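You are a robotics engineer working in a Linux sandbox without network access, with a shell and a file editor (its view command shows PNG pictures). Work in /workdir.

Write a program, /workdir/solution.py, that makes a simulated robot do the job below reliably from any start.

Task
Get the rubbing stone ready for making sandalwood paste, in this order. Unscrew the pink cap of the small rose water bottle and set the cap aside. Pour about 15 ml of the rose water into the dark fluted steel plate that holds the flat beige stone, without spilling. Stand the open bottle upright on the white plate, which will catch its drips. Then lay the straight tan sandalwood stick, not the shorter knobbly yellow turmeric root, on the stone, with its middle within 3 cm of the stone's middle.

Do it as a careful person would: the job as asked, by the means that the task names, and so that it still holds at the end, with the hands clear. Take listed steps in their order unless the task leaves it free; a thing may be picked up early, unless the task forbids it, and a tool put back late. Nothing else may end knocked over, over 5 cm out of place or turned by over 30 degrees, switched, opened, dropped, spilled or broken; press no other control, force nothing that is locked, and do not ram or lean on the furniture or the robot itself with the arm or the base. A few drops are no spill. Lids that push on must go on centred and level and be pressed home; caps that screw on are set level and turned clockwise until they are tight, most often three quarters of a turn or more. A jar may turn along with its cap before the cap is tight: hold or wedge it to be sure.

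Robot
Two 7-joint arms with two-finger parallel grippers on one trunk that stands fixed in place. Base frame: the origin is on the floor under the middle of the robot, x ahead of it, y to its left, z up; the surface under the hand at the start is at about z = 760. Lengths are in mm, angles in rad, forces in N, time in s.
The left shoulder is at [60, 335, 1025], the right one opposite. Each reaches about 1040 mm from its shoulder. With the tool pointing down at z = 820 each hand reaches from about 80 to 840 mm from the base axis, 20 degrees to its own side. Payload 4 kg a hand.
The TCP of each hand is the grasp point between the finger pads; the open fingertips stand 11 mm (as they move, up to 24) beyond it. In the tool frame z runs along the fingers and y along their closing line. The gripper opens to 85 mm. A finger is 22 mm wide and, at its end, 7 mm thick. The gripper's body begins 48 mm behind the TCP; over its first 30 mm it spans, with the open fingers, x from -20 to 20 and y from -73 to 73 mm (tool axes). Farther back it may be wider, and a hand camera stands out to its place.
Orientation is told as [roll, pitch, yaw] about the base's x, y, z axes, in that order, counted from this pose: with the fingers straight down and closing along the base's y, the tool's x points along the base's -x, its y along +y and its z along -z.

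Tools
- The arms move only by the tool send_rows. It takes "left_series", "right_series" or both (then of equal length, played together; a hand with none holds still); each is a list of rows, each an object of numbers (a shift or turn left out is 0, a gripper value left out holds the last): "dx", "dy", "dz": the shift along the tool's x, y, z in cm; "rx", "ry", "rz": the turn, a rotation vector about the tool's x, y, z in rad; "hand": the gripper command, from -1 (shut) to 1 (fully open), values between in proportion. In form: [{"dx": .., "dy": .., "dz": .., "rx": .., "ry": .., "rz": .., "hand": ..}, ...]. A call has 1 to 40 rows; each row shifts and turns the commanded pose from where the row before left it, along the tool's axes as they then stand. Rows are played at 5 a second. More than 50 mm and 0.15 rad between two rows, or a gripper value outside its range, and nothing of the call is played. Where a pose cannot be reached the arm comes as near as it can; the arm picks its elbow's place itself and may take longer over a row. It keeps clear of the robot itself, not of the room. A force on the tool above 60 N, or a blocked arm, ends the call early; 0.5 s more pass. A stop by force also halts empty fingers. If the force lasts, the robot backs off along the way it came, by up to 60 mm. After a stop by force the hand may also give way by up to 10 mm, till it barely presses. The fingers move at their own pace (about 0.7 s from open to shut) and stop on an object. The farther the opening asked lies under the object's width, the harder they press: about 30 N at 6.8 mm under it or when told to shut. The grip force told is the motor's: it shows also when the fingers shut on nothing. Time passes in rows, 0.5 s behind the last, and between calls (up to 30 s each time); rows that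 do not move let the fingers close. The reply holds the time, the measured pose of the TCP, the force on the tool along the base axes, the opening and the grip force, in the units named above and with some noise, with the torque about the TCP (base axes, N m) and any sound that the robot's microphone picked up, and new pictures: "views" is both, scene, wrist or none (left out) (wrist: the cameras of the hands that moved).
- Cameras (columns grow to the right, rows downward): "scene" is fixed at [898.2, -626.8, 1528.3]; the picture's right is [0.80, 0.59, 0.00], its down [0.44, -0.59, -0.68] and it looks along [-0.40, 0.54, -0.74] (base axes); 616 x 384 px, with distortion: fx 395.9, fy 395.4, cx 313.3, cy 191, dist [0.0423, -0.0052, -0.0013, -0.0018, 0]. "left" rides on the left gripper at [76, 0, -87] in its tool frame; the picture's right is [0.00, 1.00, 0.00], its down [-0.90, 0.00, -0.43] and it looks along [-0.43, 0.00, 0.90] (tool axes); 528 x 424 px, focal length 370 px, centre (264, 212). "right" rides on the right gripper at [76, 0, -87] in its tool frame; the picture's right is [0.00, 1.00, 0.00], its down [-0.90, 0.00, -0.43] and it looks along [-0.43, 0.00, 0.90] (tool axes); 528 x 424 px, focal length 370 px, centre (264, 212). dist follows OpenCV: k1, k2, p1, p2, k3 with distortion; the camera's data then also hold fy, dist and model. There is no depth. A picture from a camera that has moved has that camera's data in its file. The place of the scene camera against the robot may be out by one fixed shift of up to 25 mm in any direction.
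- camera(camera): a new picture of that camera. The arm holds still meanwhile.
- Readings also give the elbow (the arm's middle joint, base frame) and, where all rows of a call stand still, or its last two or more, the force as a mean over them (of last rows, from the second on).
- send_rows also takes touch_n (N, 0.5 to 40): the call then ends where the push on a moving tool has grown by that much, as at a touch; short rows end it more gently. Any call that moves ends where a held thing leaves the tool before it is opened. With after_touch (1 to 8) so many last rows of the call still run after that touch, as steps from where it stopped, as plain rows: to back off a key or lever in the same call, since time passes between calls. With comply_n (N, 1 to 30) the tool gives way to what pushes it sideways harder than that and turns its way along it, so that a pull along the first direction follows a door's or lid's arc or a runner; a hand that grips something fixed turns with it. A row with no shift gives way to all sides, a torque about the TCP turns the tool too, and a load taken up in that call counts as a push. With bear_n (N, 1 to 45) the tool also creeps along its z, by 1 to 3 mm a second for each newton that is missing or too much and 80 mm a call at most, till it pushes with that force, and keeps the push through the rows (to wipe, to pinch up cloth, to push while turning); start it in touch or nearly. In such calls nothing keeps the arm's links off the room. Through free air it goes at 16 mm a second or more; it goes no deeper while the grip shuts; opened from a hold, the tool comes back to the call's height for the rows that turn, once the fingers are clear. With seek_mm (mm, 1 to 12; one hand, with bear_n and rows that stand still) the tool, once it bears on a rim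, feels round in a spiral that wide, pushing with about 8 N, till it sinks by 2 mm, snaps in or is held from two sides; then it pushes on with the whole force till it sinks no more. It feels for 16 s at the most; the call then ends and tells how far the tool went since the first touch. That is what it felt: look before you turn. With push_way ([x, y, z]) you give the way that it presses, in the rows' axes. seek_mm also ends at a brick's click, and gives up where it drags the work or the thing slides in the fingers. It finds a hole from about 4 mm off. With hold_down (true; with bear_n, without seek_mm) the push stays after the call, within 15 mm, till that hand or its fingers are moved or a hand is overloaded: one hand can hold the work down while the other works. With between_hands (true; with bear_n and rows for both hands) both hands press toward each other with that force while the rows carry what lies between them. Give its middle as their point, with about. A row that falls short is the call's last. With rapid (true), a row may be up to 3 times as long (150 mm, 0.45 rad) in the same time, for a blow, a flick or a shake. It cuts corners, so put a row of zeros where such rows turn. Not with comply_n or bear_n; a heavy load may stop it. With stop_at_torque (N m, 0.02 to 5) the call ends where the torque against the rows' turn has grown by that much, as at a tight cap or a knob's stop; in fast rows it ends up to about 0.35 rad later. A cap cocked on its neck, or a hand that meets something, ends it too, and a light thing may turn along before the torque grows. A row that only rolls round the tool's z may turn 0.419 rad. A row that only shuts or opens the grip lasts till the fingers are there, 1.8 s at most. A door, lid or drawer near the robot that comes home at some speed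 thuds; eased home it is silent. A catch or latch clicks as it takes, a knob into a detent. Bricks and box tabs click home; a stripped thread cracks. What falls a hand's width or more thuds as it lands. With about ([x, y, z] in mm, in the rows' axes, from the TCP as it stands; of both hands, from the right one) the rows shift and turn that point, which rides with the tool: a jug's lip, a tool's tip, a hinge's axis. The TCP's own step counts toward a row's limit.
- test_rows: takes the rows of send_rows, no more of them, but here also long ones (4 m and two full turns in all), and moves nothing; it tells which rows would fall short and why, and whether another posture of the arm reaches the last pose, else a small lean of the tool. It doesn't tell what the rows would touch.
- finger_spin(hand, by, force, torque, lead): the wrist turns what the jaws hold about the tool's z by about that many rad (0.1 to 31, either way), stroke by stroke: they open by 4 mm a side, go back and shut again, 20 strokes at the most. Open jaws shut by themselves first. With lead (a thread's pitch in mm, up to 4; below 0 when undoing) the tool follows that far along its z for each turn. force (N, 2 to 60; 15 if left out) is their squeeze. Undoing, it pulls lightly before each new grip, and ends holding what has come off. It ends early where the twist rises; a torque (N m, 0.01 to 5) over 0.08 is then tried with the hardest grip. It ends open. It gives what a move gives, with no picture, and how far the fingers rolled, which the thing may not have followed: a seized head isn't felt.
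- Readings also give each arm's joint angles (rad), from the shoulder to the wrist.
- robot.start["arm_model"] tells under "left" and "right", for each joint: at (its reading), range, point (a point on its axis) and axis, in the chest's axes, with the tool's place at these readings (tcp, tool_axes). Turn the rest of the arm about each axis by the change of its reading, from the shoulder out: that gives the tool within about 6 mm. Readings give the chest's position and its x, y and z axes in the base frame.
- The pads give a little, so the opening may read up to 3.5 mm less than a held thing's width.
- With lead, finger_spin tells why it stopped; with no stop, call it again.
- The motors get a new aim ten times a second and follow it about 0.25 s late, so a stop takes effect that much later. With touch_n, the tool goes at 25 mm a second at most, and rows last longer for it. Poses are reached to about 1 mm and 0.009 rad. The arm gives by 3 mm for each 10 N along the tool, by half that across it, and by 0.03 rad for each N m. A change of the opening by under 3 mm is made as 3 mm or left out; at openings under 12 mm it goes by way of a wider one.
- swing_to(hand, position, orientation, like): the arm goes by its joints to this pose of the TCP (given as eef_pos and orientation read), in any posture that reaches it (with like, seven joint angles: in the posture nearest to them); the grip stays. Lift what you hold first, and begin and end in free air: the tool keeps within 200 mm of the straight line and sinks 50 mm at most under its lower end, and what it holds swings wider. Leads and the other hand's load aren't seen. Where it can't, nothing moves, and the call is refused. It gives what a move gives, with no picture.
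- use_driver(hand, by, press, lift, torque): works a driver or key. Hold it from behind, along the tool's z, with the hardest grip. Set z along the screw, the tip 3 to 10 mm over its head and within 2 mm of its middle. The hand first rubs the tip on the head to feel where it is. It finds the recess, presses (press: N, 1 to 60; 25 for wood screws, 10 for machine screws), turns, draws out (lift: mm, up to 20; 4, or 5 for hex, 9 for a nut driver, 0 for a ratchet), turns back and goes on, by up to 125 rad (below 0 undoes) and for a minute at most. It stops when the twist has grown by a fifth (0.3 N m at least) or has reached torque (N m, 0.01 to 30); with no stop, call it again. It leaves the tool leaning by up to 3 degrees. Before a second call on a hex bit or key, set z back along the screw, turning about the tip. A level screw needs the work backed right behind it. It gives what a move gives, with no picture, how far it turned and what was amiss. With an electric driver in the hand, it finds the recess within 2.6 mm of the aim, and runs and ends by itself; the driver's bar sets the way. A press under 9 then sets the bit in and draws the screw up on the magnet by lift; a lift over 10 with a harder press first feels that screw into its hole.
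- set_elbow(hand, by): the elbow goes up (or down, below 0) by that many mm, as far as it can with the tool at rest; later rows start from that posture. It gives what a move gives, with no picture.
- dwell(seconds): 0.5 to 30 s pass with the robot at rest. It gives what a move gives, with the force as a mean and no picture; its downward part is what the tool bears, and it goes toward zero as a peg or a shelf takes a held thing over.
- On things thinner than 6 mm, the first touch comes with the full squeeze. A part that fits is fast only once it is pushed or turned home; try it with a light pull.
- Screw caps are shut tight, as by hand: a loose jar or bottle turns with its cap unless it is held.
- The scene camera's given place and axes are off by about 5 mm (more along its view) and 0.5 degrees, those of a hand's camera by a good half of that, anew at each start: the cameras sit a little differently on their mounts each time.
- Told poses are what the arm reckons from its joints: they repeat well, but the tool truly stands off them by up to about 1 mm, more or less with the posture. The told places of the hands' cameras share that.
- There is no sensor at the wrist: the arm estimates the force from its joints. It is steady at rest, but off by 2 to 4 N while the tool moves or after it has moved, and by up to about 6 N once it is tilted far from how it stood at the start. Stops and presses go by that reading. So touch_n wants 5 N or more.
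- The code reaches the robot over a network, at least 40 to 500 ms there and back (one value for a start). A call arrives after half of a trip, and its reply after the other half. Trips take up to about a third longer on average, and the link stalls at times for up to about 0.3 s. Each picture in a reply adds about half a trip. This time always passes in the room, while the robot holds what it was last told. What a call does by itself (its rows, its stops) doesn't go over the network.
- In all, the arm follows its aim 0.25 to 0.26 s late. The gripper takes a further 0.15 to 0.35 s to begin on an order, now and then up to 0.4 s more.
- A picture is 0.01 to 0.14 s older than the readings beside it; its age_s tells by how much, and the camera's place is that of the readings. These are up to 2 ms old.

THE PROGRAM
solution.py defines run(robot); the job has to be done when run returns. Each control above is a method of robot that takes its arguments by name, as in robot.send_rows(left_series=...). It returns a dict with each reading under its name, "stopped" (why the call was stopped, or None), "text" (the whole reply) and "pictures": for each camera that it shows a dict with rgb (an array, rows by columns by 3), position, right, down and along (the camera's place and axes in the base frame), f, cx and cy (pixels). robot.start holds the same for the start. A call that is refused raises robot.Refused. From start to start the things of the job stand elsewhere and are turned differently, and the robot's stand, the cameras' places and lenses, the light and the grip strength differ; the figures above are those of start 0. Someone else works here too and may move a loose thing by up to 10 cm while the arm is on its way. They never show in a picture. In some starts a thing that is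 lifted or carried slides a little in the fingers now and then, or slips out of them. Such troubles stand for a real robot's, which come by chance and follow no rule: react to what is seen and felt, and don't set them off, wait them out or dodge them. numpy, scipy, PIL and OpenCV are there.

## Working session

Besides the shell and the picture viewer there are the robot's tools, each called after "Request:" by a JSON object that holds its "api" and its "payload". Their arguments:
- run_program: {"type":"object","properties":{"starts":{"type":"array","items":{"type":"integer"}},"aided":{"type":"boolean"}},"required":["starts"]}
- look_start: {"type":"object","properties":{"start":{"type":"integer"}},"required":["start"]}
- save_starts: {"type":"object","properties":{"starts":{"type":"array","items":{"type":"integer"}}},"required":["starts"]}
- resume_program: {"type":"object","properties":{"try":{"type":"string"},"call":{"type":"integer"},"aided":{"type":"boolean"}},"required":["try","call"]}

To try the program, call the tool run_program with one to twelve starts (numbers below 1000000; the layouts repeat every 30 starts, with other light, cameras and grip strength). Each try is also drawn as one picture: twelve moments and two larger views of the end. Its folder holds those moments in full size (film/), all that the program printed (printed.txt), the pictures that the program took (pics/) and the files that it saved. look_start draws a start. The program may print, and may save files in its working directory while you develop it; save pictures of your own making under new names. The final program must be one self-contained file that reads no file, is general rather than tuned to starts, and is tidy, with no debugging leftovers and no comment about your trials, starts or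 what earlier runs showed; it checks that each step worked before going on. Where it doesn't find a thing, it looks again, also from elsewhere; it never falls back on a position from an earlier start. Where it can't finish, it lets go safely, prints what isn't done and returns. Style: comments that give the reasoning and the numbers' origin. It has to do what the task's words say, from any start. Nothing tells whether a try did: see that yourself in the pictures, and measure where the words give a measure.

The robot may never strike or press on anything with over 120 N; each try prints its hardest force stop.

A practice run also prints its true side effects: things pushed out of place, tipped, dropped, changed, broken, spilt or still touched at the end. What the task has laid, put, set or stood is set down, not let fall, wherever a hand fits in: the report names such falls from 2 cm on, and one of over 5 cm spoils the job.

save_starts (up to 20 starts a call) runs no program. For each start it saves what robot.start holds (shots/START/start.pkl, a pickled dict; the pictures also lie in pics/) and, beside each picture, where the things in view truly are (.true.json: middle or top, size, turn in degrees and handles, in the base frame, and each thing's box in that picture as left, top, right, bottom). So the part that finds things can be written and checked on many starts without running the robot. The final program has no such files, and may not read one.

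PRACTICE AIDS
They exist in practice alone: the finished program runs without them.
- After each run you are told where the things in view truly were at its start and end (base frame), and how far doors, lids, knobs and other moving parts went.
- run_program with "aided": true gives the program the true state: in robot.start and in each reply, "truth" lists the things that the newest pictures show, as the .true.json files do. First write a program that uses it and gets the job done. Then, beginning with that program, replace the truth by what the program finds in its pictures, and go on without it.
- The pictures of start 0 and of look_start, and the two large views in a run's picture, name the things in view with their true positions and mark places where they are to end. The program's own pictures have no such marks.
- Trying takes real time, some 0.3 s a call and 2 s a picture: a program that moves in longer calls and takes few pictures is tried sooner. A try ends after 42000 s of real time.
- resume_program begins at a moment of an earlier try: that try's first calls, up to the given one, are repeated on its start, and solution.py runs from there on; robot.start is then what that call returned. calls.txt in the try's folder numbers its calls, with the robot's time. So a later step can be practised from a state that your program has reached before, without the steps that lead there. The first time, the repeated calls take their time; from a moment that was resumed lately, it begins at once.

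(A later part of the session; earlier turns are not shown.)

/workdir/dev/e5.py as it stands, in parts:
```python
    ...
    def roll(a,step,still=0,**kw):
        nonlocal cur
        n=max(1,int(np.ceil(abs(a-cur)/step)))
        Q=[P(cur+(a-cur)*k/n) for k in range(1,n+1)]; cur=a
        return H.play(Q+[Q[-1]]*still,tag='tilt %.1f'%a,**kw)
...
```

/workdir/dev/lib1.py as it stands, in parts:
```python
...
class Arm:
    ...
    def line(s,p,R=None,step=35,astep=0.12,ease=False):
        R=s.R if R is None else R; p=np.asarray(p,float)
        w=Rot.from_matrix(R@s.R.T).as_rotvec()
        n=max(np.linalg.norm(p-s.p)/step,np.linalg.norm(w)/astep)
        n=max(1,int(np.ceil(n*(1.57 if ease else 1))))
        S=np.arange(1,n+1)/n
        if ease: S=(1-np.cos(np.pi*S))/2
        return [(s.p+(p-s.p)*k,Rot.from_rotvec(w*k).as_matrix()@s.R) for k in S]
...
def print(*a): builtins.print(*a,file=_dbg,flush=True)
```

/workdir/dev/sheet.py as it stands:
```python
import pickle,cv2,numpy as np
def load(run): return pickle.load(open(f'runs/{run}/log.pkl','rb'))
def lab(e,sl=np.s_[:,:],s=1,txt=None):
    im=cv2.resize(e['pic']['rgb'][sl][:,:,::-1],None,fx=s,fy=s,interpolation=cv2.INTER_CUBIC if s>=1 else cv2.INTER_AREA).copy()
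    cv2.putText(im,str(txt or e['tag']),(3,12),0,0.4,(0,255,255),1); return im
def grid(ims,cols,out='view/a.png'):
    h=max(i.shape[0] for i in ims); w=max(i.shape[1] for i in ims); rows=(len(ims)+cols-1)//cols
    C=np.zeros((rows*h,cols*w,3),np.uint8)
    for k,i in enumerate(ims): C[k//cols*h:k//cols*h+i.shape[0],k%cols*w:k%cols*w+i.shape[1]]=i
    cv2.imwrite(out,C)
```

View /workdir/view/a.png

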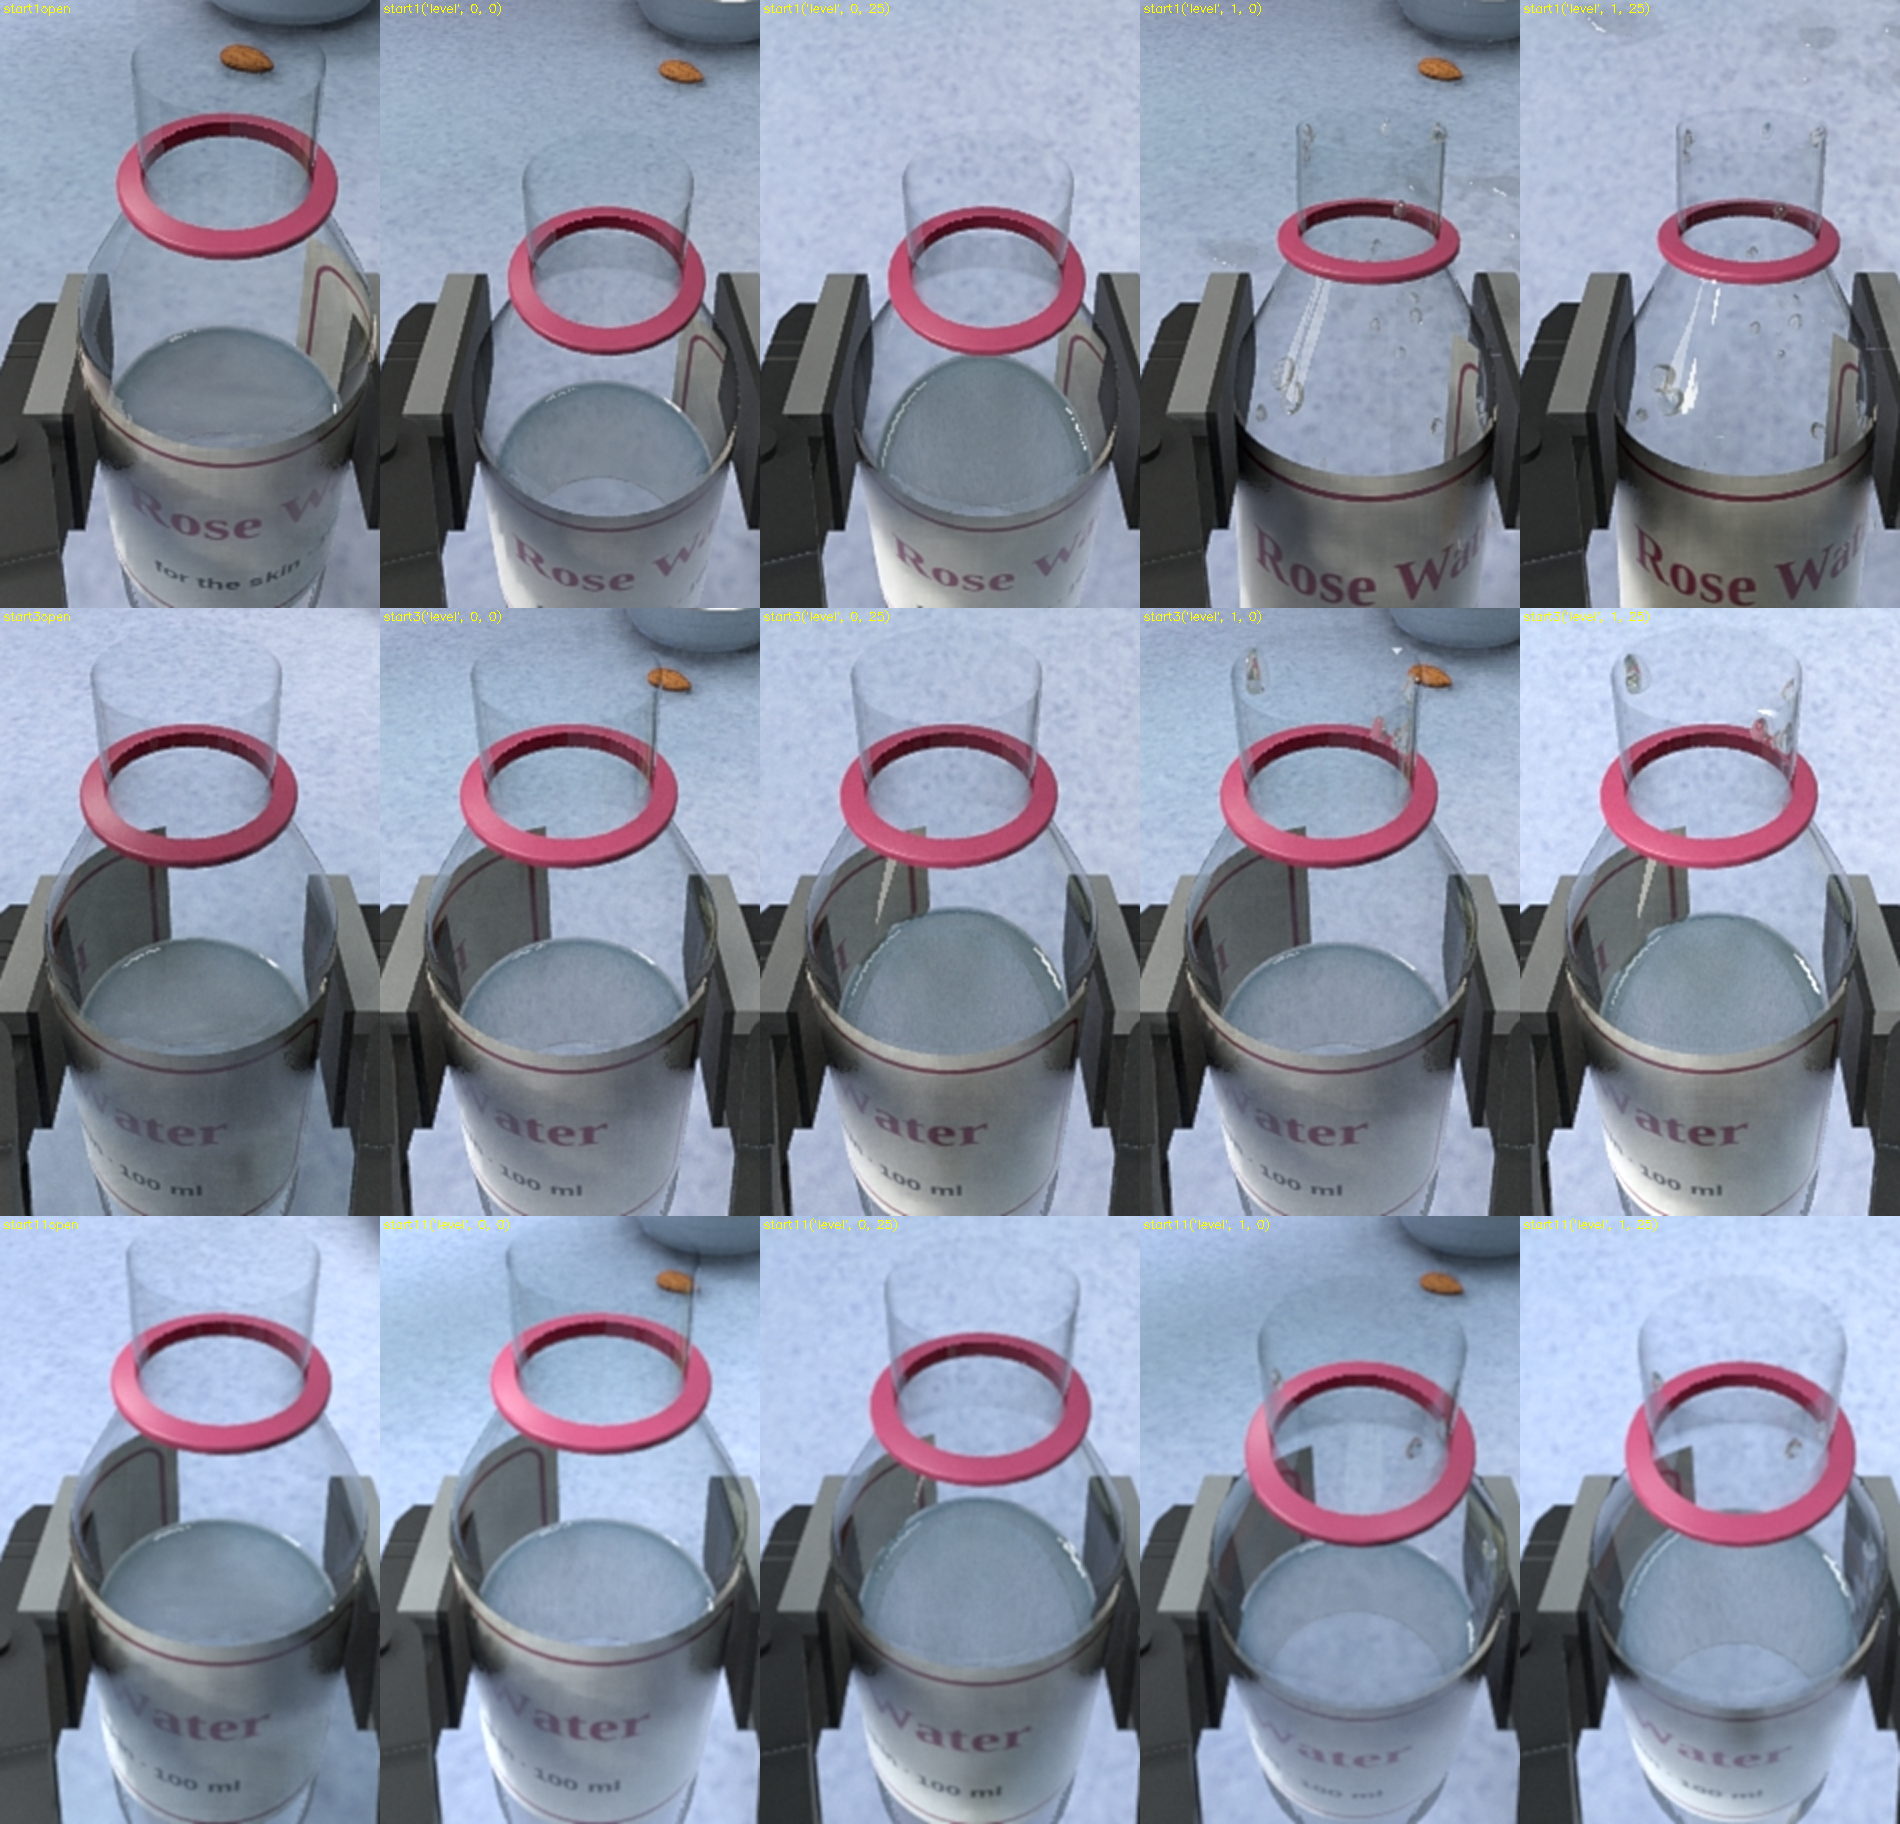

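```bash
cd /workdir; cat > dev/v2.py <<'E'
import sys; sys.path.insert(0,'dev')
import pickle,numpy as np
from scipy.spatial.transform import Rotation as Rot
np.set_printoptions(precision=3,suppress=True,linewidth=160)
R0=np.diag([-1.,1,-1])
for n in range(20):
    s=pickle.load(open(f'shots/{n}/start.pkl','rb'))
    for h in ('left','right'):
        pic=s['pictures'][h]; R=Rot.from_euler('xyz',s[h+'_orientation']).as_matrix()@R0; p=np.array(s[h+'_eef_pos'])
        if h=='right' or n<3: print(n,h,R.T@(np.array(pic['position'])-p),R.T@np.array(pic['along']),R.T@np.array(pic['right']),{k:v for k,v in pic.items() if k not in('rgb','position','right','down','along')},pic['rgb'].shape)
E
python3 dev/v2.py; cat runs/011_start3/dbg.txt | cut -c1-200 | head -50
```

```text
0 left [ 75.599  -0.351 -87.1  ] [-0.43   0.002  0.903] [ 0.002  1.    -0.001] {'f': 370.0, 'cx': 264.0, 'cy': 212.0, 'age_s': 0.022} (424, 528, 3)
0 right [ 75.6   0.7 -86.2] [-0.43   0.     0.903] [-0.     1.    -0.001] {'f': 370.0, 'cx': 264.0, 'cy': 212.0, 'age_s': 0.033} (424, 528, 3)
1 left [ 75.713  -0.3   -86.776] [-0.432  0.     0.902] [-0.  1. -0.] {'f': 370.0, 'cx': 264.0, 'cy': 212.0, 'age_s': 0.085} (424, 528, 3)
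1 right [ 76.228   0.9   -85.953] [-0.431 -0.     0.902] [-0.  1.  0.] {'f': 370.0, 'cx': 264.0, 'cy': 212.0, 'age_s': 0.101} (424, 528, 3)
2 left [ 77.071  -0.458 -86.347] [-0.431 -0.     0.902] [0.001 1.    0.001] {'f': 370.0, 'cx': 264.0, 'cy': 212.0, 'age_s': 0.04} (424, 528, 3)
2 right [ 75.729  -1.    -85.552] [-0.43  -0.     0.903] [0.001 1.    0.001] {'f': 370.0, 'cx': 264.0, 'cy': 212.0, 'age_s': 0.023} (424, 528, 3)
3 right [ 75.93    0.848 -85.752] [-0.431 -0.001  0.902] [-0.     1.     0.001] {'f': 370.0, 'cx': 264.0, 'cy': 212.0, 'age_s': 0.017} (424, 528, 3)
4 right [ 76.   -1.  -85.6] [-0.43   0.001  0.903] [0.002 1.    0.   ] {'f': 370.0, 'cx': 264.0, 'cy': 212.0, 'age_s': 0.023} (424, 528, 3)
5 right [ 76.829  -0.5   -85.654] [-0.43   0.     0.903] [ 0.001  1.    -0.   ] {'f': 370.0, 'cx': 264.0, 'cy': 212.0, 'age_s': 0.035} (424, 528, 3)
6 right [ 76.4  -0.9 -85.7] [-0.43   0.     0.903] [-0.  1. -0.] {'f': 370.0, 'cx': 264.0, 'cy': 212.0, 'age_s': 0.044} (424, 528, 3)
7 right [ 76.274   0.848 -86.048] [-0.431 -0.002  0.902] [-0.001  1.     0.002] {'f': 370.0, 'cx': 264.0, 'cy': 212.0, 'age_s': 0.043} (424, 528, 3)
8 right [ 76.3  -1.  -86. ] [-0.432  0.001  0.902] [-0.001  1.    -0.001] {'f': 370.0, 'cx': 264.0, 'cy': 212.0, 'age_s': 0.035} (424, 528, 3)
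9 right [ 76.8   0.9 -85.5] [-0.43   0.     0.903] [-0.  1. -0.] {'f': 370.0, 'cx': 264.0, 'cy': 212.0, 'age_s': 0.029} (424, 528, 3)
10 right [ 77.5   1.  -85.6] [-0.431 -0.001  0.902] [0.001 1.    0.002] {'f': 370.0, 'cx': 264.0, 'cy': 212.0, 'age_s': 0.039} (424, 528, 3)
11 right [ 75.2     0.072 -85.8  ] [-0.43  -0.     0.903] [0.001 1.    0.001] {'f': 370.0, 'cx': 264.0, 'cy': 212.0, 'age_s': 0.121} (424, 528, 3)
12 right [ 76.23    0.719 -85.851] [-0.429  0.     0.903] [ 0.  1. -0.] {'f': 370.0, 'cx': 264.0, 'cy': 212.0, 'age_s': 0.077} (424, 528, 3)
13 right [ 75.2   0.7 -85.6] [-0.431 -0.002  0.902] [-0.002  1.     0.001] {'f': 370.0, 'cx': 264.0, 'cy': 212.0, 'age_s': 0.092} (424, 528, 3)
14 right [ 75.628   0.5   -86.051] [-0.429 -0.     0.903] [-0.  1.  0.] {'f': 370.0, 'cx': 264.0, 'cy': 212.0, 'age_s': 0.041} (424, 528, 3)
15 right [ 77.028  -0.726 -85.753] [-0.43   0.001  0.903] [-0.     1.    -0.001] {'f': 370.0, 'cx': 264.0, 'cy': 212.0, 'age_s': 0.029} (424, 528, 3)
16 right [ 75.727   0.652 -85.952] [-0.43  -0.     0.903] [0. 1. 0.] {'f': 370.0, 'cx': 264.0, 'cy': 212.0, 'age_s': 0.023} (424, 528, 3)
17 right [ 75.6     0.729 -85.702] [-0.43   0.001  0.903] [-0.001  1.    -0.001] {'f': 370.0, 'cx': 264.0, 'cy': 212.0, 'age_s': 0.044} (424, 528, 3)
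18 right [ 76.5     1.172 -85.798] [-0.431  0.     0.902] [0.001 1.    0.   ] {'f': 370.0, 'cx': 264.0, 'cy': 212.0, 'age_s': 0.036} (424, 528, 3)
19 right [ 77.829  -0.327 -85.555] [-0.431  0.001  0.902] [ 0.001  1.    -0.001] {'f': 370.0, 'cx': 264.0, 'cy': 212.0, 'age_s': 0.024} (424, 528, 3)
 left t 3.5 p [ 450.   229.7 1118.7] err [-0.2 -0.8 -1.4] 15.5 F [ 0.   2.2 -1.2] w 85.1 0.0 q [-0.45  0.94 -2.01  1.36  0.96  2.05  3.06] None ['left hand out of reach, approached as far as the arm c
 left t 4.5 p [ 448.8  229.4 1119. ] err [-20.    19.4  -39.77] 117.3 F [-0.2  2.8 -1.2] w 85.1 0.0 q [-0.45  0.94 -2.01  1.36  0.96  2.05  3.06] None ['left hand out of reach, approached as far as th
far left t 5.3 p [ 449.3  228.4 1118.6] err [-209.35   38.4     4.11] 119.3 F [ 0.3  2.  -0.2] w 85.1 0.0 q [-0.45  0.93 -2.01  1.36  0.96  2.05  3.06] None ['left hand out of reach, approached as far
park left t 6.3 p [ 448.5  228.9 1118. ] err [  28.5 -101.1   18. ] 116.0 F [-0.1  0.5 -0.6] w 85.1 0.1 q [-0.45  0.93 -2.01  1.37  0.96  2.04  3.06] None ['left hand out of reach, approached as far a
far right t 16.3 p [ 658.2 -190.3 1114.1] err [-0.45 -0.3  -0.39] 0.3 F [-1.9  0.5 -0.4] w 85.1 0.1 q [ 0.18  0.29 -0.21  1.53  0.47  0.7  -0.63] None []
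park right t 18.6 p [ 420.  -330.1 1099.7] err [ 0.  -0.1 -0.3] 0.7 F [ 0.3 -0.2 -1.4] w 85.1 0.0 q [-0.14 -0.14 -0.1   1.87 -0.03  1.05  0.04] None []
swing right t 26.4 err [ 0.  -0.1  0. ] q [-0.33  0.35  0.12  2.09  1.96 -1.38 -0.69] None
pre0 right t 27.8 p [ 435.3 -163.5  990. ] err [-0.58 -0.22  0.  ] 0.3 F [ 0.6  0.4 -0.2] w 85.1 0.0 q [-0.24  0.4   0.12  2.35  1.69 -1.2  -0.42] None []
pre1 right t 29.5 p [ 455.1 -117.   879.7] err [-0.15  0.19 -0.3 ] 0.2 F [ 1.2 -1.6 -0.9] w 85.1 0.1 q [-0.22  0.97  0.01  2.37  1.35 -1.37  0.2 ] None []
moved [0. 0. 0.]
grip right t 35.1 p [493.1 -27.4 825.9] err [-0.1  0.   0.5] 0.3 F [ 0.1 -0.5 -0.5] w 41.2 28.9 q [-0.01  1.13 -0.11  2.21  1.07 -1.33  0.23] None []
 left t 36.0 p [ 447.6  226.  1116.5] err [-46.4 251.   76.5] 92.0 F [ 0.2  1.1 -1.3] w 85.1 0.2 q [-0.44  0.95 -2.03  1.38  0.97  2.05  3.06] None ['left hand out of reach, approached as far as the a
capview left t 38.7 p [493.7 -25.7 985. ] err [-0.3 -0.7  0. ] 0.4 F [ 0.9  0.9 -0.7] w 55.2 0.0 q [ 0.19  1.1  -1.59  1.11  1.16  1.79  2.98] None []
capview left t 40.1 p [493.2 -24.5 984.7] err [-0.8  0.5 -0.3] 170.4 F [-0.5  1.3 -2.2] w 55.2 0.1 q [ 0.24  1.3  -1.98  1.12  1.49  2.05  3.06] None ['left hand out of reach, approached as far as the
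 left t 41.6 p [492.3 -24.9 984.7] err [-1.7  0.1 34.7] 80.0 F [-1.   0.9 -1.6] w 42.3 0.0 q [ 0.24  1.3  -1.98  1.12  1.49  2.05  3.06] None ['left hand out of reach, approached as far as the arm can
capdown left t 43.8 p [494.6 -24.2 894.5] err [ 0.6  0.8 -0.5] 0.0 F [ 0.6  1.2 -0.2] w 42.3 0.0 q [ 0.15  1.34 -1.74  1.28  1.4   1.8   3.03] None []
capgrip left t 45.5 p [494.3 -24.2 894.9] err [-0.3  0.   0.4] 0.0 F [0.2 1.5 0. ] w 26.3 28.5 q [ 0.15  1.34 -1.74  1.28  1.4   1.8   3.03] None []
['fingers rolled: -5.411', 'strokes: 2', 'stopped: it has come off its thread and is still held'] [494.1 -25.1 902.8] [-0.6  1.9 -1.5] 26.3
lift left t 59.0 p [494.3 -25.8 947.4] err [ 0.2 -0.7 -0.4] 0.1 F [ 0.1  0.6 -1.8] w 26.3 28.6 q [ 0.36  0.77 -0.67  1.2   0.46  1.32 -1.91] None []
capset left t 66.4 p [450.7 400.2 784.4] err [0.7 0.2 2.4] 0.1 F [-0.5  1.6  1.6] w 26.3 28.8 q [-0.72  0.8  -0.81  1.99  0.87  0.74 -0.63] None []
lift right t 73.0 p [493.2 -27.5 875.5] err [ 0.  -0.1  0.1] 0.3 F [ 0.7 -0.8 -2.2] w 41.2 28.1 q [-0.03  0.98 -0.14  2.26  1.08 -1.27  0.14] None []
lev right t 88.2 p [543.5 133.5 893.5] err [-0.07  0.16 -0.36] 0.2 F [-2.1  1.3 -2.2] w 41.2 28.8 q [ 0.89  0.79  0.41  1.29  2.48 -0.89 -2.19] None []
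over right t 95.3 p [746.8 213.9 835.1] err [ 0.31  0.29 -0.1 ] 0.2 F [-1.1  0.5 -2.2] w 41.2 28.4 q [ 0.56  1.17 -0.01  1.22  0.65 -0.46 -1.37] None []
70 right t 97.6 p [738.1 219.2 830.3] err [-0.68 -0.49  0.17] 0.3 F [ 0.4  0.1 -1.7] w 41.2 28.6 q [ 0.36  1.24 -0.34  1.16  1.01 -0.4  -1.73] None []
72 right t 101.6 p [738.1 220.9 829.4] err [-0.18  0.82 -0.39] 0.3 F [ 0.7  0.2 -2.9] w 41.2 28.9 q [ 0.36  1.25 -0.36  1.14  1.08 -0.39 -1.81] None []
76 right t 105.8 p [737.1 219.6 829.8] err [-0.35 -1.14  0.63] 0.1 F [ 1.6 -0.4 -1.9] w 41.2 28.4 q [ 0.32  1.26 -0.41  1.13  1.16 -0.4  -1.9 ] None []
80 right t 109.9 p [736.4 221.8 829.4] err [-0.42  0.57  0.79] 0.3 F [ 0.8  0.6 -3.1] w 41.2 28.6 q [ 0.3   1.29 -0.45  1.1   1.27 -0.41 -2.03] None []
84 right t 114.0 p [736.5 221.5 832. ] err [ 0.08 -0.05 -0.6 ] 0.5 F [ 0.4 -1.3 -2. ] w 41.2 28.7 q [ 0.29  1.3  -0.46  1.09  1.35 -0.41 -2.16] None []
lev right t 134.5 p [543.4 133.1 893.9] err [-0.17 -0.24  0.04] 0.4 F [-1.4  0.8 -2. ] w 41.2 27.9 q [ 1.04  0.84  0.72  1.31  2.23 -0.99 -2.04] None []
white0 right t 148.0 p [ 436.3 -400.9  930.6] err [ 1.12 -0.51 -4.36] 0.6 F [ 0.9 -0.1 -2.3] w 41.2 28.5 q [-0.38  0.76  0.78  2.07  1.95 -1.72 -0.22] None []
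white moved [0. 0. 0.]
white1 right t 151.3 p [ 499.  -293.6  856.5] err [ 0.03 -0.51 -0.89] 0.4 F [ 0.6 -0.5 -2. ] w 41.2 28.3 q [-0.34  1.06  0.44  2.13  1.6  -1.7   0.01] None []
white moved [0. 0. 0.]
set right t 154.3 p [ 499.1 -293.4  832.1] err [ 0.13 -0.31  9.71] 0.3 F [ 2.6 -1.  -0.6] w 41.2 28.7 q [-0.36  1.13  0.41  2.1   1.58 -1.7   0.06] stopped in row 11 (right hand): the force on the too
stick0 left t 166.0 p [767.6  67.1 941.7] err [-1.12  0.1  -3.11] 0.4 F [0.  0.3 1.6] w 85.1 0.0 q [ 0.21  0.83 -0.53  1.37  1.38  0.69 -1.45] None []
stick moved [0. 0. 0.]
stone left t 168.8 p [714.3 198.2 944.9] err [ 0.65 -0.8   0.41] 0.4 F [ 0.3  0.7 -0.2] w 85.1 0.1 q [-0.08  0.66 -0.58  1.66  1.31  0.54 -1.34] None []
```

```bash
cd /workdir; cat > dev/vis.py <<'E'
import numpy as np, cv2
from scipy.optimize import least_squares
from scipy import ndimage as ndi
from scipy.spatial.transform import Rotation as Rot
UP=np.array([0,0,1.]); rad=np.radians
def unit(v): v=np.asarray(v,float); return v/np.linalg.norm(v,axis=-1,keepdims=True)
def rot(axis,a): return Rot.from_rotvec(unit(axis)*a).as_matrix()
class View:
    def __init__(s,pic):
        s.rgb=np.asarray(pic['rgb']); s.eye=np.array(pic['position'],float)
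        s.A=Rot.from_matrix(np.column_stack([pic['right'],pic['down'],pic['along']])).as_matrix()
        s.K=np.array([[pic['f'],0,pic['cx']],[0,pic.get('fy',pic['f']),pic['cy']],[0,0,1.]])
        s.dist=np.array(pic.get('dist',np.zeros(5)),float)
    def project(s,P):
        c=(np.asarray(P,float)-s.eye)@s.A; z=np.maximum(c[...,2],1e-3); x=c[...,0]/z; y=c[...,1]/z
        k1,k2,p1,p2,k3=s.dist; r2=np.minimum(x*x+y*y,2); g=1+r2*(k1+r2*(k2+r2*k3))
        u=x*g+2*p1*x*y+p2*(r2+2*x*x); v=y*g+p1*(r2+2*y*y)+2*p2*x*y
        return np.stack([u*s.K[0,0]+s.K[0,2],v*s.K[1,1]+s.K[1,2]],-1)-0.5
    def rays(s,uv):
        n=cv2.undistortPoints(np.asarray(uv,float).reshape(-1,1,2)+0.5,s.K,s.dist)[:,0]
        return unit(np.c_[n,np.ones(len(n))]@s.A.T)
    def on_plane(s,uv,z):
        d=s.rays(uv); return s.eye+d*((z-s.eye[2])/d[:,2])[:,None]
def redness(rgb):
    f=rgb.astype(np.float32); return (f[...,0]-f[...,1])/(f[...,0]+f[...,1]+20)
def circle(c,n,r,k=72):
    a=unit(np.cross(n,[0.3,0.5,0.1])); b=np.cross(n,a); t=np.linspace(0,2*np.pi,k,endpoint=False)[:,None]
    return c+r*(np.cos(t)*a+np.sin(t)*b)
E
cat > dev/v3.py <<'E'
import sys; sys.path.insert(0,'dev')
from sheet import *; from vis import *
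np.set_printoptions(precision=2,suppress=True,linewidth=160)
runs=['010_start2']+['011_start%d'%k for k in (1,3,5,6,7,9,10,11)]
ims=[]
for run in runs[:6]:
    L=load(run)
    for tag in ['open',('level',0,25),('pour',72),('pour',84),'white1']:
        e=[e for e in L if e['tag']==tag][0]
        r=redness(e['pic']['rgb'])[140:300,170:350]
        im=cv2.applyColorMap(np.clip((r+0.2)*300,0,255).astype(np.uint8),cv2.COLORMAP_TURBO)
        ims.append(cv2.resize(im,None,fx=1.6,fy=1.6))
grid(ims,5)
print([t for t in e['truth'] if 'bottle' in t['name']])
E
python3 dev/v3.py
```

```text
[{'name': 'rose water bottle', 'centre': [401.0, -324.0, 852.0], 'size': [42.0, 42.0, 123.0], 'yaw': -89.0, 'tilt': 1, 'foot_top_z': [790.0, 914.0]}]
```

View /workdir/view/a.png

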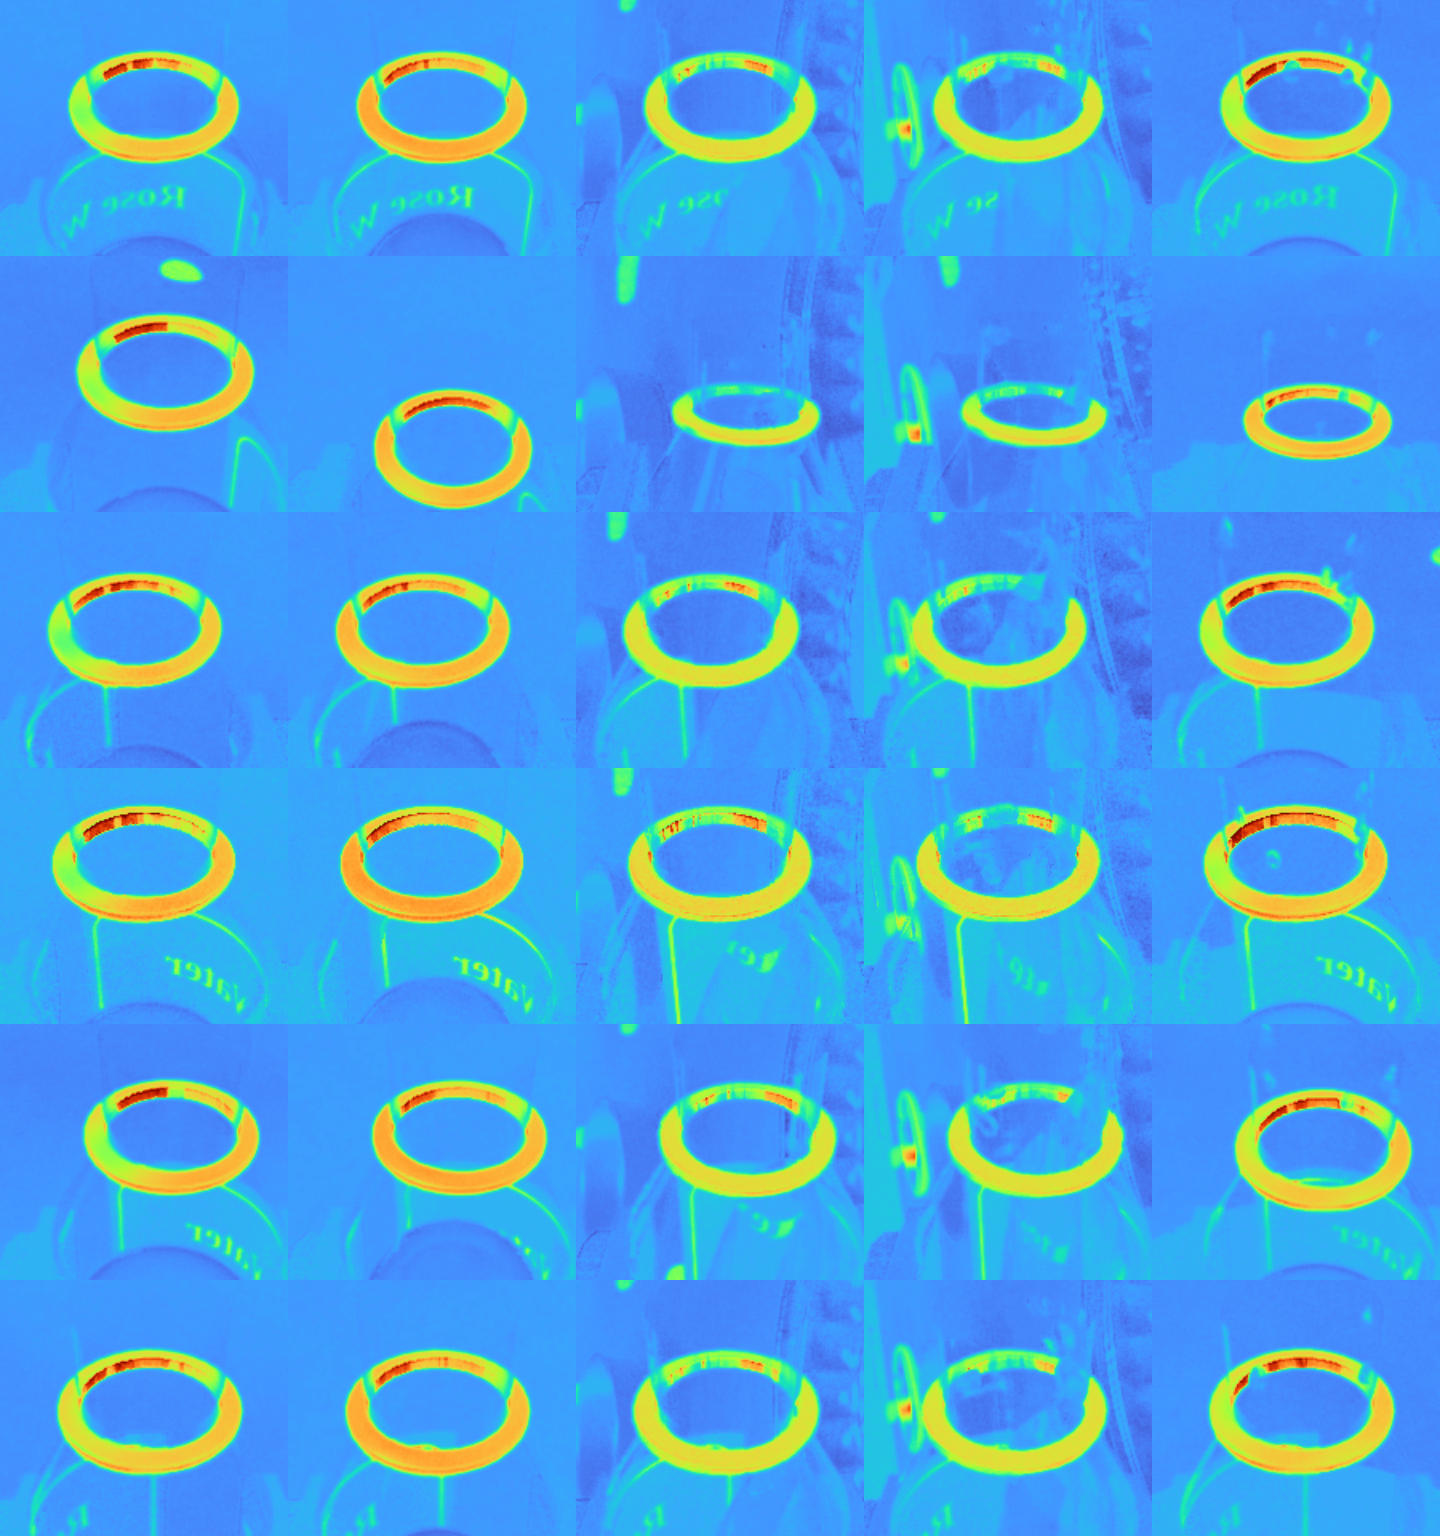

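```bash
cd /workdir; cat >> dev/vis.py <<'E'
def sample(img,uv):
    uv=np.asarray(uv,np.float32); sh=uv.shape[:-1]; u=uv.reshape(-1,2)
    n=len(u); w=1024; pad=(-n)%w; u=np.vstack([u,np.zeros((pad,2),np.float32)]).reshape(-1,w,2)
    o=cv2.remap(img,u[...,0],u[...,1],cv2.INTER_LINEAR,borderMode=cv2.BORDER_REPLICATE)
    return o.reshape(-1,*img.shape[2:])[:n].reshape(sh+img.shape[2:])
RING_R=13.3
def fit_ring(v,guess=None):
    """ring centre and axis in the camera's frame"""
    f=v.rgb.astype(np.float32); red=redness(v.rgb)
    m=(red>0.24).astype(np.uint8); m[:, :170]=0; m[:,360:]=0; m[:90]=0
    m=cv2.morphologyEx(m,cv2.MORPH_OPEN,np.ones((3,3)))
    n,lab,st,_=cv2.connectedComponentsWithStats(m)
    if n<2: return None
    k=1+np.argmax(st[1:,2]*st[1:,4]); x0,y0,w,h,a=st[k]
    if w<60: return None
    F=v.K[0,0]; d=2*RING_R*F/w
    diff=ndi.gaussian_filter(f[...,0]-f[...,1],0.6)
    t=np.linspace(0,2*np.pi,90,endpoint=False)
    def outline(x,t=t):
        c=x[:3]; nrm=np.array([0,-np.cos(x[3]),-np.sin(x[3])]); a=np.array([1.,0,0]); b=np.cross(nrm,a)
        P=c+RING_R*(np.cos(t)[:,None]*a+np.sin(t)[:,None]*b)
        return P[:,:2]/P[:,2:]*F+v.K[:2,2]-0.5
    def normals(uv):
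        tg=unit(np.roll(uv,-1,0)-np.roll(uv,1,0)); nn=np.c_[tg[:,1],-tg[:,0]]
        return nn*np.sign(np.sum(nn*(uv-uv.mean(0))))
    best=None
    for pitch in rad([10,18,26,34,42,50,58,66]):
        x=np.array([(x0+w/2-v.K[0,2])*d/F,0,d,pitch]); x[1]+=(y0+h-0.5-outline(x)[:,1].max())*d/F
        x[1]+=(y0+h-0.5-outline(x)[:,1].max())*d/F
        uv=outline(x); nn=normals(uv); sc=np.mean(sample(diff,uv-2.5*nn)-sample(diff,uv+2.5*nn))
        if best is None or sc>best[0]: best=sc,x
    x=best[1]
    for reach in (6,3,2):
        uv=outline(x); nn=normals(uv); o=np.arange(-reach,reach+0.01,0.25)
        pts=uv[:,None]+o[None,:,None]*nn[:,None]
        g=sample(diff,pts-0.75*nn[:,None])-sample(diff,pts+0.75*nn[:,None])
        top=g.max(1); wt=np.maximum(g-0.6*top[:,None],0)*(np.abs(o[None]-o[g.argmax(1)][:,None])<1.6)
        off=(wt*o).sum(1)/(wt.sum(1)+1e-6); e=uv+off[:,None]*nn; W=np.clip(top/np.percentile(top,75),0,1)*(top>0.25*np.percentile(top,75))
        res=lambda x:np.sum((outline(x)-e)*nn,1)*W
        x=least_squares(res,x,loss='cauchy',f_scale=0.3,x_scale=[1,1,1,0.02]).x
    r=res(x); good=(np.abs(r)<0.6)&(W>0)
    return x,good.mean(),np.sqrt(np.mean(r[good]**2)),outline(x)
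E
cat > dev/v3.py <<'E'
import sys; sys.path.insert(0,'dev')
from sheet import *; from vis import *
import time
np.set_printoptions(precision=1,suppress=True,linewidth=160)
runs=['010_start2']+['011_start%d'%k for k in (1,3,5,6,7,9,10,11)]
for run in runs:
    L=load(run); print(run)
    i0=[i for i,e in enumerate(L) if e['tag']=='open'][0]
    x0=None
    for e in L[i0:]:
        if e['hand']!='right' or e['tag'] in('stands','released'): continue
        if isinstance(e['tag'],tuple) and e['tag'][0]=='level' and e['tag'][2]in(25,40): continue
        v=View(e['pic']); t0=time.time(); x,g,r,_=fit_ring(v)
        n=v.A@np.array([0,-np.cos(x[3]),-np.sin(x[3])]); c=v.eye+v.A@x[:3]
        b=[t for t in e['truth'] if t['name']=='rose water bottle'][0]
        tilt=np.degrees(np.arccos(n[2]))
        if x0 is None: x0=x; print('   open',x[:3],np.degrees(x[3]).round(2),'tilt',tilt.round(2),'err',c-n*(106.5-61.5)-b['centre'],round(g,2),round(r,2),round(time.time()-t0,3)); continue
        d=x-x0
        if run in('011_start1','011_start11','011_start6','011_start3') or np.abs(d[:3]).max()>0.7 or abs(np.degrees(d[3]))>0.7: print('     ',e['tag'],d[:3],np.degrees(d[3]).round(1),'tilt',tilt.round(1),b['tilt'],round(g,2),round(r,2))
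E
python3 dev/v3.py
```

```text
010_start2
   open [ 0.5 -2.3 93.1] 41.69 tilt 2.24 err [ 2.6  4.2 -5.1] 0.9 0.24 0.024
      white1 [ 0.  -0.2 -0. ] -0.8 tilt 1.5 0 0.84 0.18
011_start1
   open [ 2.2 -0.7 89.6] 41.55 tilt 2.32 err [ 3.8  2.4 -3.8] 0.91 0.31 0.027
      lifted [ 0.2 12.7 10.5] -1.0 tilt 1.3 0 0.99 0.26
      ('level', 0, 0) [ 0.2 12.8 10.7] -1.1 tilt 1.0 0 1.0 0.27
      ('level', 0, 55) [ 0.2 12.9 10.7] -0.2 tilt 53.3 56 0.99 0.22
      over [ 1.4  8.1 19.4] -18.0 tilt 56.7 60 0.8 0.25
      ('pour', 72) [ 1.5  8.  19.2] -19.6 tilt 78.9 82 0.74 0.29
      ('pour', 76) [ 1.4  7.9 19.4] -19.2 tilt 82.0 85 0.7 0.29
      ('pour', 80) [ 1.4  7.9 18.9] -19.2 tilt 86.0 89 0.72 0.26
      ('pour', 84) [ 1.4  7.8 18.9] -18.8 tilt 90.0 93 0.69 0.27
      ('level', 1, 0) [ 0.7  8.4 19. ] -17.7 tilt 15.6 19 1.0 0.16
      ('level', 1, 55) [ 0.7  8.4 18.7] -17.7 tilt 70.4 73 1.0 0.14
      white0 [ 0.5  9.2 18.2] -15.3 tilt 27.9 30 0.99 0.24
      white1 [ 0.5  9.1 17.5] -15.6 tilt 13.7 16 0.93 0.24
      set [ 0.5  9.  17.7] -15.6 tilt 13.5 16 0.96 0.25
011_start3
   open [-2.4 -0.6 91.2] 41.01 tilt 1.63 err [ 0.   4.7 -4.2] 0.98 0.24 0.018
      lifted [ 0.  -0.   0.1] 0.0 tilt 1.6 0 0.92 0.2
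      ('level', 0, 0) [-0.   0.  -0.1] 0.1 tilt 1.8 0 0.92 0.25
      ('level', 0, 55) [ 0.   0.1 -0. ] 0.7 tilt 52.6 55 1.0 0.19
      over [ 0.1  0.2 -0.6] 0.5 tilt 49.3 50 0.99 0.2
      ('pour', 72) [ 0.   0.1 -0.7] 0.0 tilt 71.2 72 0.99 0.22
      ('pour', 76) [ 0.   0.1 -0.8] 0.0 tilt 75.5 76 0.98 0.21
      ('pour', 80) [ 0.   0.1 -0.2] 0.6 tilt 79.3 80 0.97 0.23
      ('pour', 84) [ 0.1  0.1 -0.5] 0.5 tilt 83.5 84 0.88 0.22
      ('level', 1, 0) [-0.   0.  -0.1] 0.3 tilt 1.6 0 0.88 0.28
      ('level', 1, 55) [0.  0.2 0.1] 0.8 tilt 52.4 55 0.92 0.22
      white0 [-0.   0.   0.2] 0.0 tilt 12.8 14 0.81 0.27
      white1 [-0.  -0.  -0.2] -0.0 tilt 1.1 1 0.83 0.25
      set [-0.  -0.1 -0.2] -0.3 tilt 1.5 0 0.83 0.24
011_start5
   open [-1.  -3.8 86.5] 41.7 tilt 2.32 err [-1.3  2.2  0.6] 0.91 0.26 0.021
      white1 [ 0.  -0.4  0.3] -1.9 tilt 0.2 1 0.82 0.2
      set [ 0.  -0.4  0.3] -1.9 tilt 0.5 0 0.83 0.21
011_start6
   open [ 3.1 -1.3 90.6] 41.29 tilt 1.87 err [ 3.8  1.7 -4. ] 0.91 0.25 0.015
      lifted [-0. -0.  0.] 0.0 tilt 1.9 0 0.91 0.25
      ('level', 0, 0) [-0.   0.   0.2] 0.1 tilt 2.0 0 0.91 0.26
      ('level', 0, 55) [-0.   0.1  0.3] 0.5 tilt 52.8 55 0.99 0.16
      over [ 0.1  0.5 -0.7] 0.5 tilt 49.1 50 0.98 0.2
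      ('pour', 72) [-0.   0.4 -1. ] -0.3 tilt 71.6 72 0.99 0.25
      ('pour', 76) [-0.   0.4 -0.9] -0.1 tilt 75.5 76 0.97 0.23
      ('pour', 80) [-0.   0.4 -0.8] -0.1 tilt 79.0 80 0.88 0.21
      ('pour', 84) [-0.   0.4 -0.6] 0.2 tilt 83.5 84 0.92 0.24
      ('level', 1, 0) [-0.   0.4 -0.2] 0.3 tilt 2.2 1 0.92 0.27
      ('level', 1, 55) [-0.   0.4 -0.1] 0.7 tilt 52.6 55 0.99 0.16
      white0 [-0.   1.8 -0.3] 0.3 tilt 12.8 13 0.86 0.15
      white1 [-0.   1.8 -0.6] 0.3 tilt 1.6 1 0.86 0.15
      set [-0.   1.8 -0.6] 0.3 tilt 1.9 2 0.86 0.16
011_start7
   open [-0.1  1.3 85.9] 40.96 tilt 1.38 err [ 0.1 -1.6 -3.5] 0.87 0.23 0.026
      ('level', 0, 55) [-0.   0.2  0.2] 1.0 tilt 52.4 55 0.98 0.17
      over [ 0.   0.2 -0.3] 0.8 tilt 49.1 50 0.98 0.22
      ('level', 1, 55) [-0.   0.2  0.1] 1.0 tilt 52.4 55 0.96 0.17
      set [ 0.  -0.2  0.1] -0.9 tilt 0.5 0 0.84 0.15
011_start9
   open [ 0.5 -0.6 85.4] 40.98 tilt 1.7 err [-0.7  0.4 -1.1] 0.82 0.28 0.025
011_start10
   open [ 3.7 -4.  84.6] 40.08 tilt 0.5 err [2.5 0.1 0.3] 0.84 0.19 0.031
      lifted [ 0.   0.2 -0.2] 0.9 tilt 1.4 0 0.99 0.26
      ('level', 0, 0) [-0.   0.2 -0.2] 1.3 tilt 1.7 0 0.91 0.27
      ('level', 0, 55) [-0.   0.3 -0.2] 1.6 tilt 53.0 55 0.99 0.18
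      over [ 0.   0.4 -0.4] 1.5 tilt 49.2 50 0.97 0.19
      ('pour', 72) [ 0.   0.3 -0.7] 1.0 tilt 71.2 72 0.94 0.24
      ('pour', 76) [ 0.   0.3 -0.9] 0.9 tilt 75.0 75 0.91 0.23
      ('pour', 80) [ 0.   0.3 -0.7] 1.0 tilt 79.8 80 0.9 0.23
      ('pour', 84) [ 0.1  0.3 -0.7] 1.0 tilt 83.2 84 0.79 0.27
      ('level', 1, 0) [ 0.   0.2 -0.2] 1.2 tilt 2.0 0 0.93 0.29
      ('level', 1, 55) [ 0.1  0.3 -0.1] 1.6 tilt 53.0 55 0.98 0.2
      white0 [0.1 0.2 0.1] 1.4 tilt 13.1 15 0.86 0.28
      white1 [ 0.1  0.7 -1. ] 1.3 tilt 1.8 1 0.89 0.25
      set [ 0.1  0.6 -1. ] 0.6 tilt 1.3 1 0.83 0.17
011_start11
   open [ 1.5 -3.  89.9] 41.03 tilt 1.61 err [ 4.   2.5 -3. ] 0.91 0.25 0.022
      lifted [0.  0.  0.1] 0.0 tilt 1.6 0 0.92 0.26
      ('level', 0, 0) [-0.  -0.  -0.2] 0.1 tilt 1.6 0 0.96 0.24
      ('level', 0, 55) [-0.1  3.2 -0.1] 2.9 tilt 50.6 53 0.97 0.21
      over [-0.1  5.1 -1.2] 4.8 tilt 48.0 49 0.91 0.25
      ('pour', 72) [-0.1  8.1 -4.8] 6.8 tilt 69.5 70 0.9 0.24
      ('pour', 76) [-0.1  8.1 -4.6] 7.1 tilt 72.7 73 0.9 0.26
      ('pour', 80) [-0.1  8.1 -4.5] 7.4 tilt 77.2 77 0.92 0.25
      ('pour', 84) [-0.1  8.1 -4.6] 7.5 tilt 80.9 81 0.88 0.27
      ('level', 1, 0) [-0.1  8.1 -4.1] 7.8 tilt 9.8 9 0.91 0.21
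      ('level', 1, 55) [-0.1  8.3 -3.8] 8.7 tilt 44.9 47 0.99 0.26
      white0 [-0.1  8.  -2.3] 5.6 tilt 7.5 9 0.9 0.25
      white1 [-0.1  7.9 -2.4] 5.3 tilt 6.3 5 0.93 0.19
      set [-0.1  7.9 -2.3] 5.3 tilt 6.7 6 0.92 0.19
```

```bash
cd /workdir; cat > dev/v4.py <<'E'
import sys; sys.path.insert(0,'dev')
from sheet import *; from vis import *
np.set_printoptions(precision=1,suppress=True,linewidth=160)
runs=['010_start2']+['011_start%d'%k for k in (1,3,5,6,7,9,10,11)]
hs=np.arange(25,80,0.25); ph=rad(np.linspace(-75,75,76))
def strip(v,c,n):
    far=unit(v.A[:,2]-n*(v.A[:,2]@n)); side=np.cross(far,n)
    radial=np.cos(ph)[:,None]*far+np.sin(ph)[:,None]*side
    H=hs[:,None]-20*radial[None,:,2]/n[2]
    P=c+(H-106.5)[...,None]*n+20*radial[None]
    return sample(v.rgb,v.project(P))
ims=[]
for run in runs:
    L=load(run); e0=[e for e in L if e['tag']=='open'][0]; v0=View(e0['pic']); x0=fit_ring(v0)[0]
    n0=v0.A.T@UP; p0=np.arctan2(-n0[2],-n0[1])
    for k in (0,1):
      for t in (0,25,40,55):
        e=[e for e in L if e['tag']==('level',k,t)][0]; v=View(e['pic']); x=fit_ring(v)[0]
        if np.hypot(*(x-x0)[:2])<0.6: x=x0
        p=p0+x[3]-x0[3]; n=v.A@np.array([0,-np.cos(p),-np.sin(p)]); c=v.eye+v.A@(x[:3]*13.0/13.3)
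        s=strip(v,c,n)[::-1,:,::-1]; s=cv2.resize(s,(200,200)).copy()
        for h in range(30,80,10): y=int((80-h)/55*200); cv2.line(s,(0,y),(8,y),(0,255,255)); cv2.putText(s,str(h),(9,y+3),0,0.3,(0,255,255))
        cv2.putText(s,f'{run[9:]} {k} {t}',(120,12),0,0.4,(0,0,255)); ims.append(s)
grid(ims,8)
E
python3 dev/v4.py
```

```text
(no output)
```

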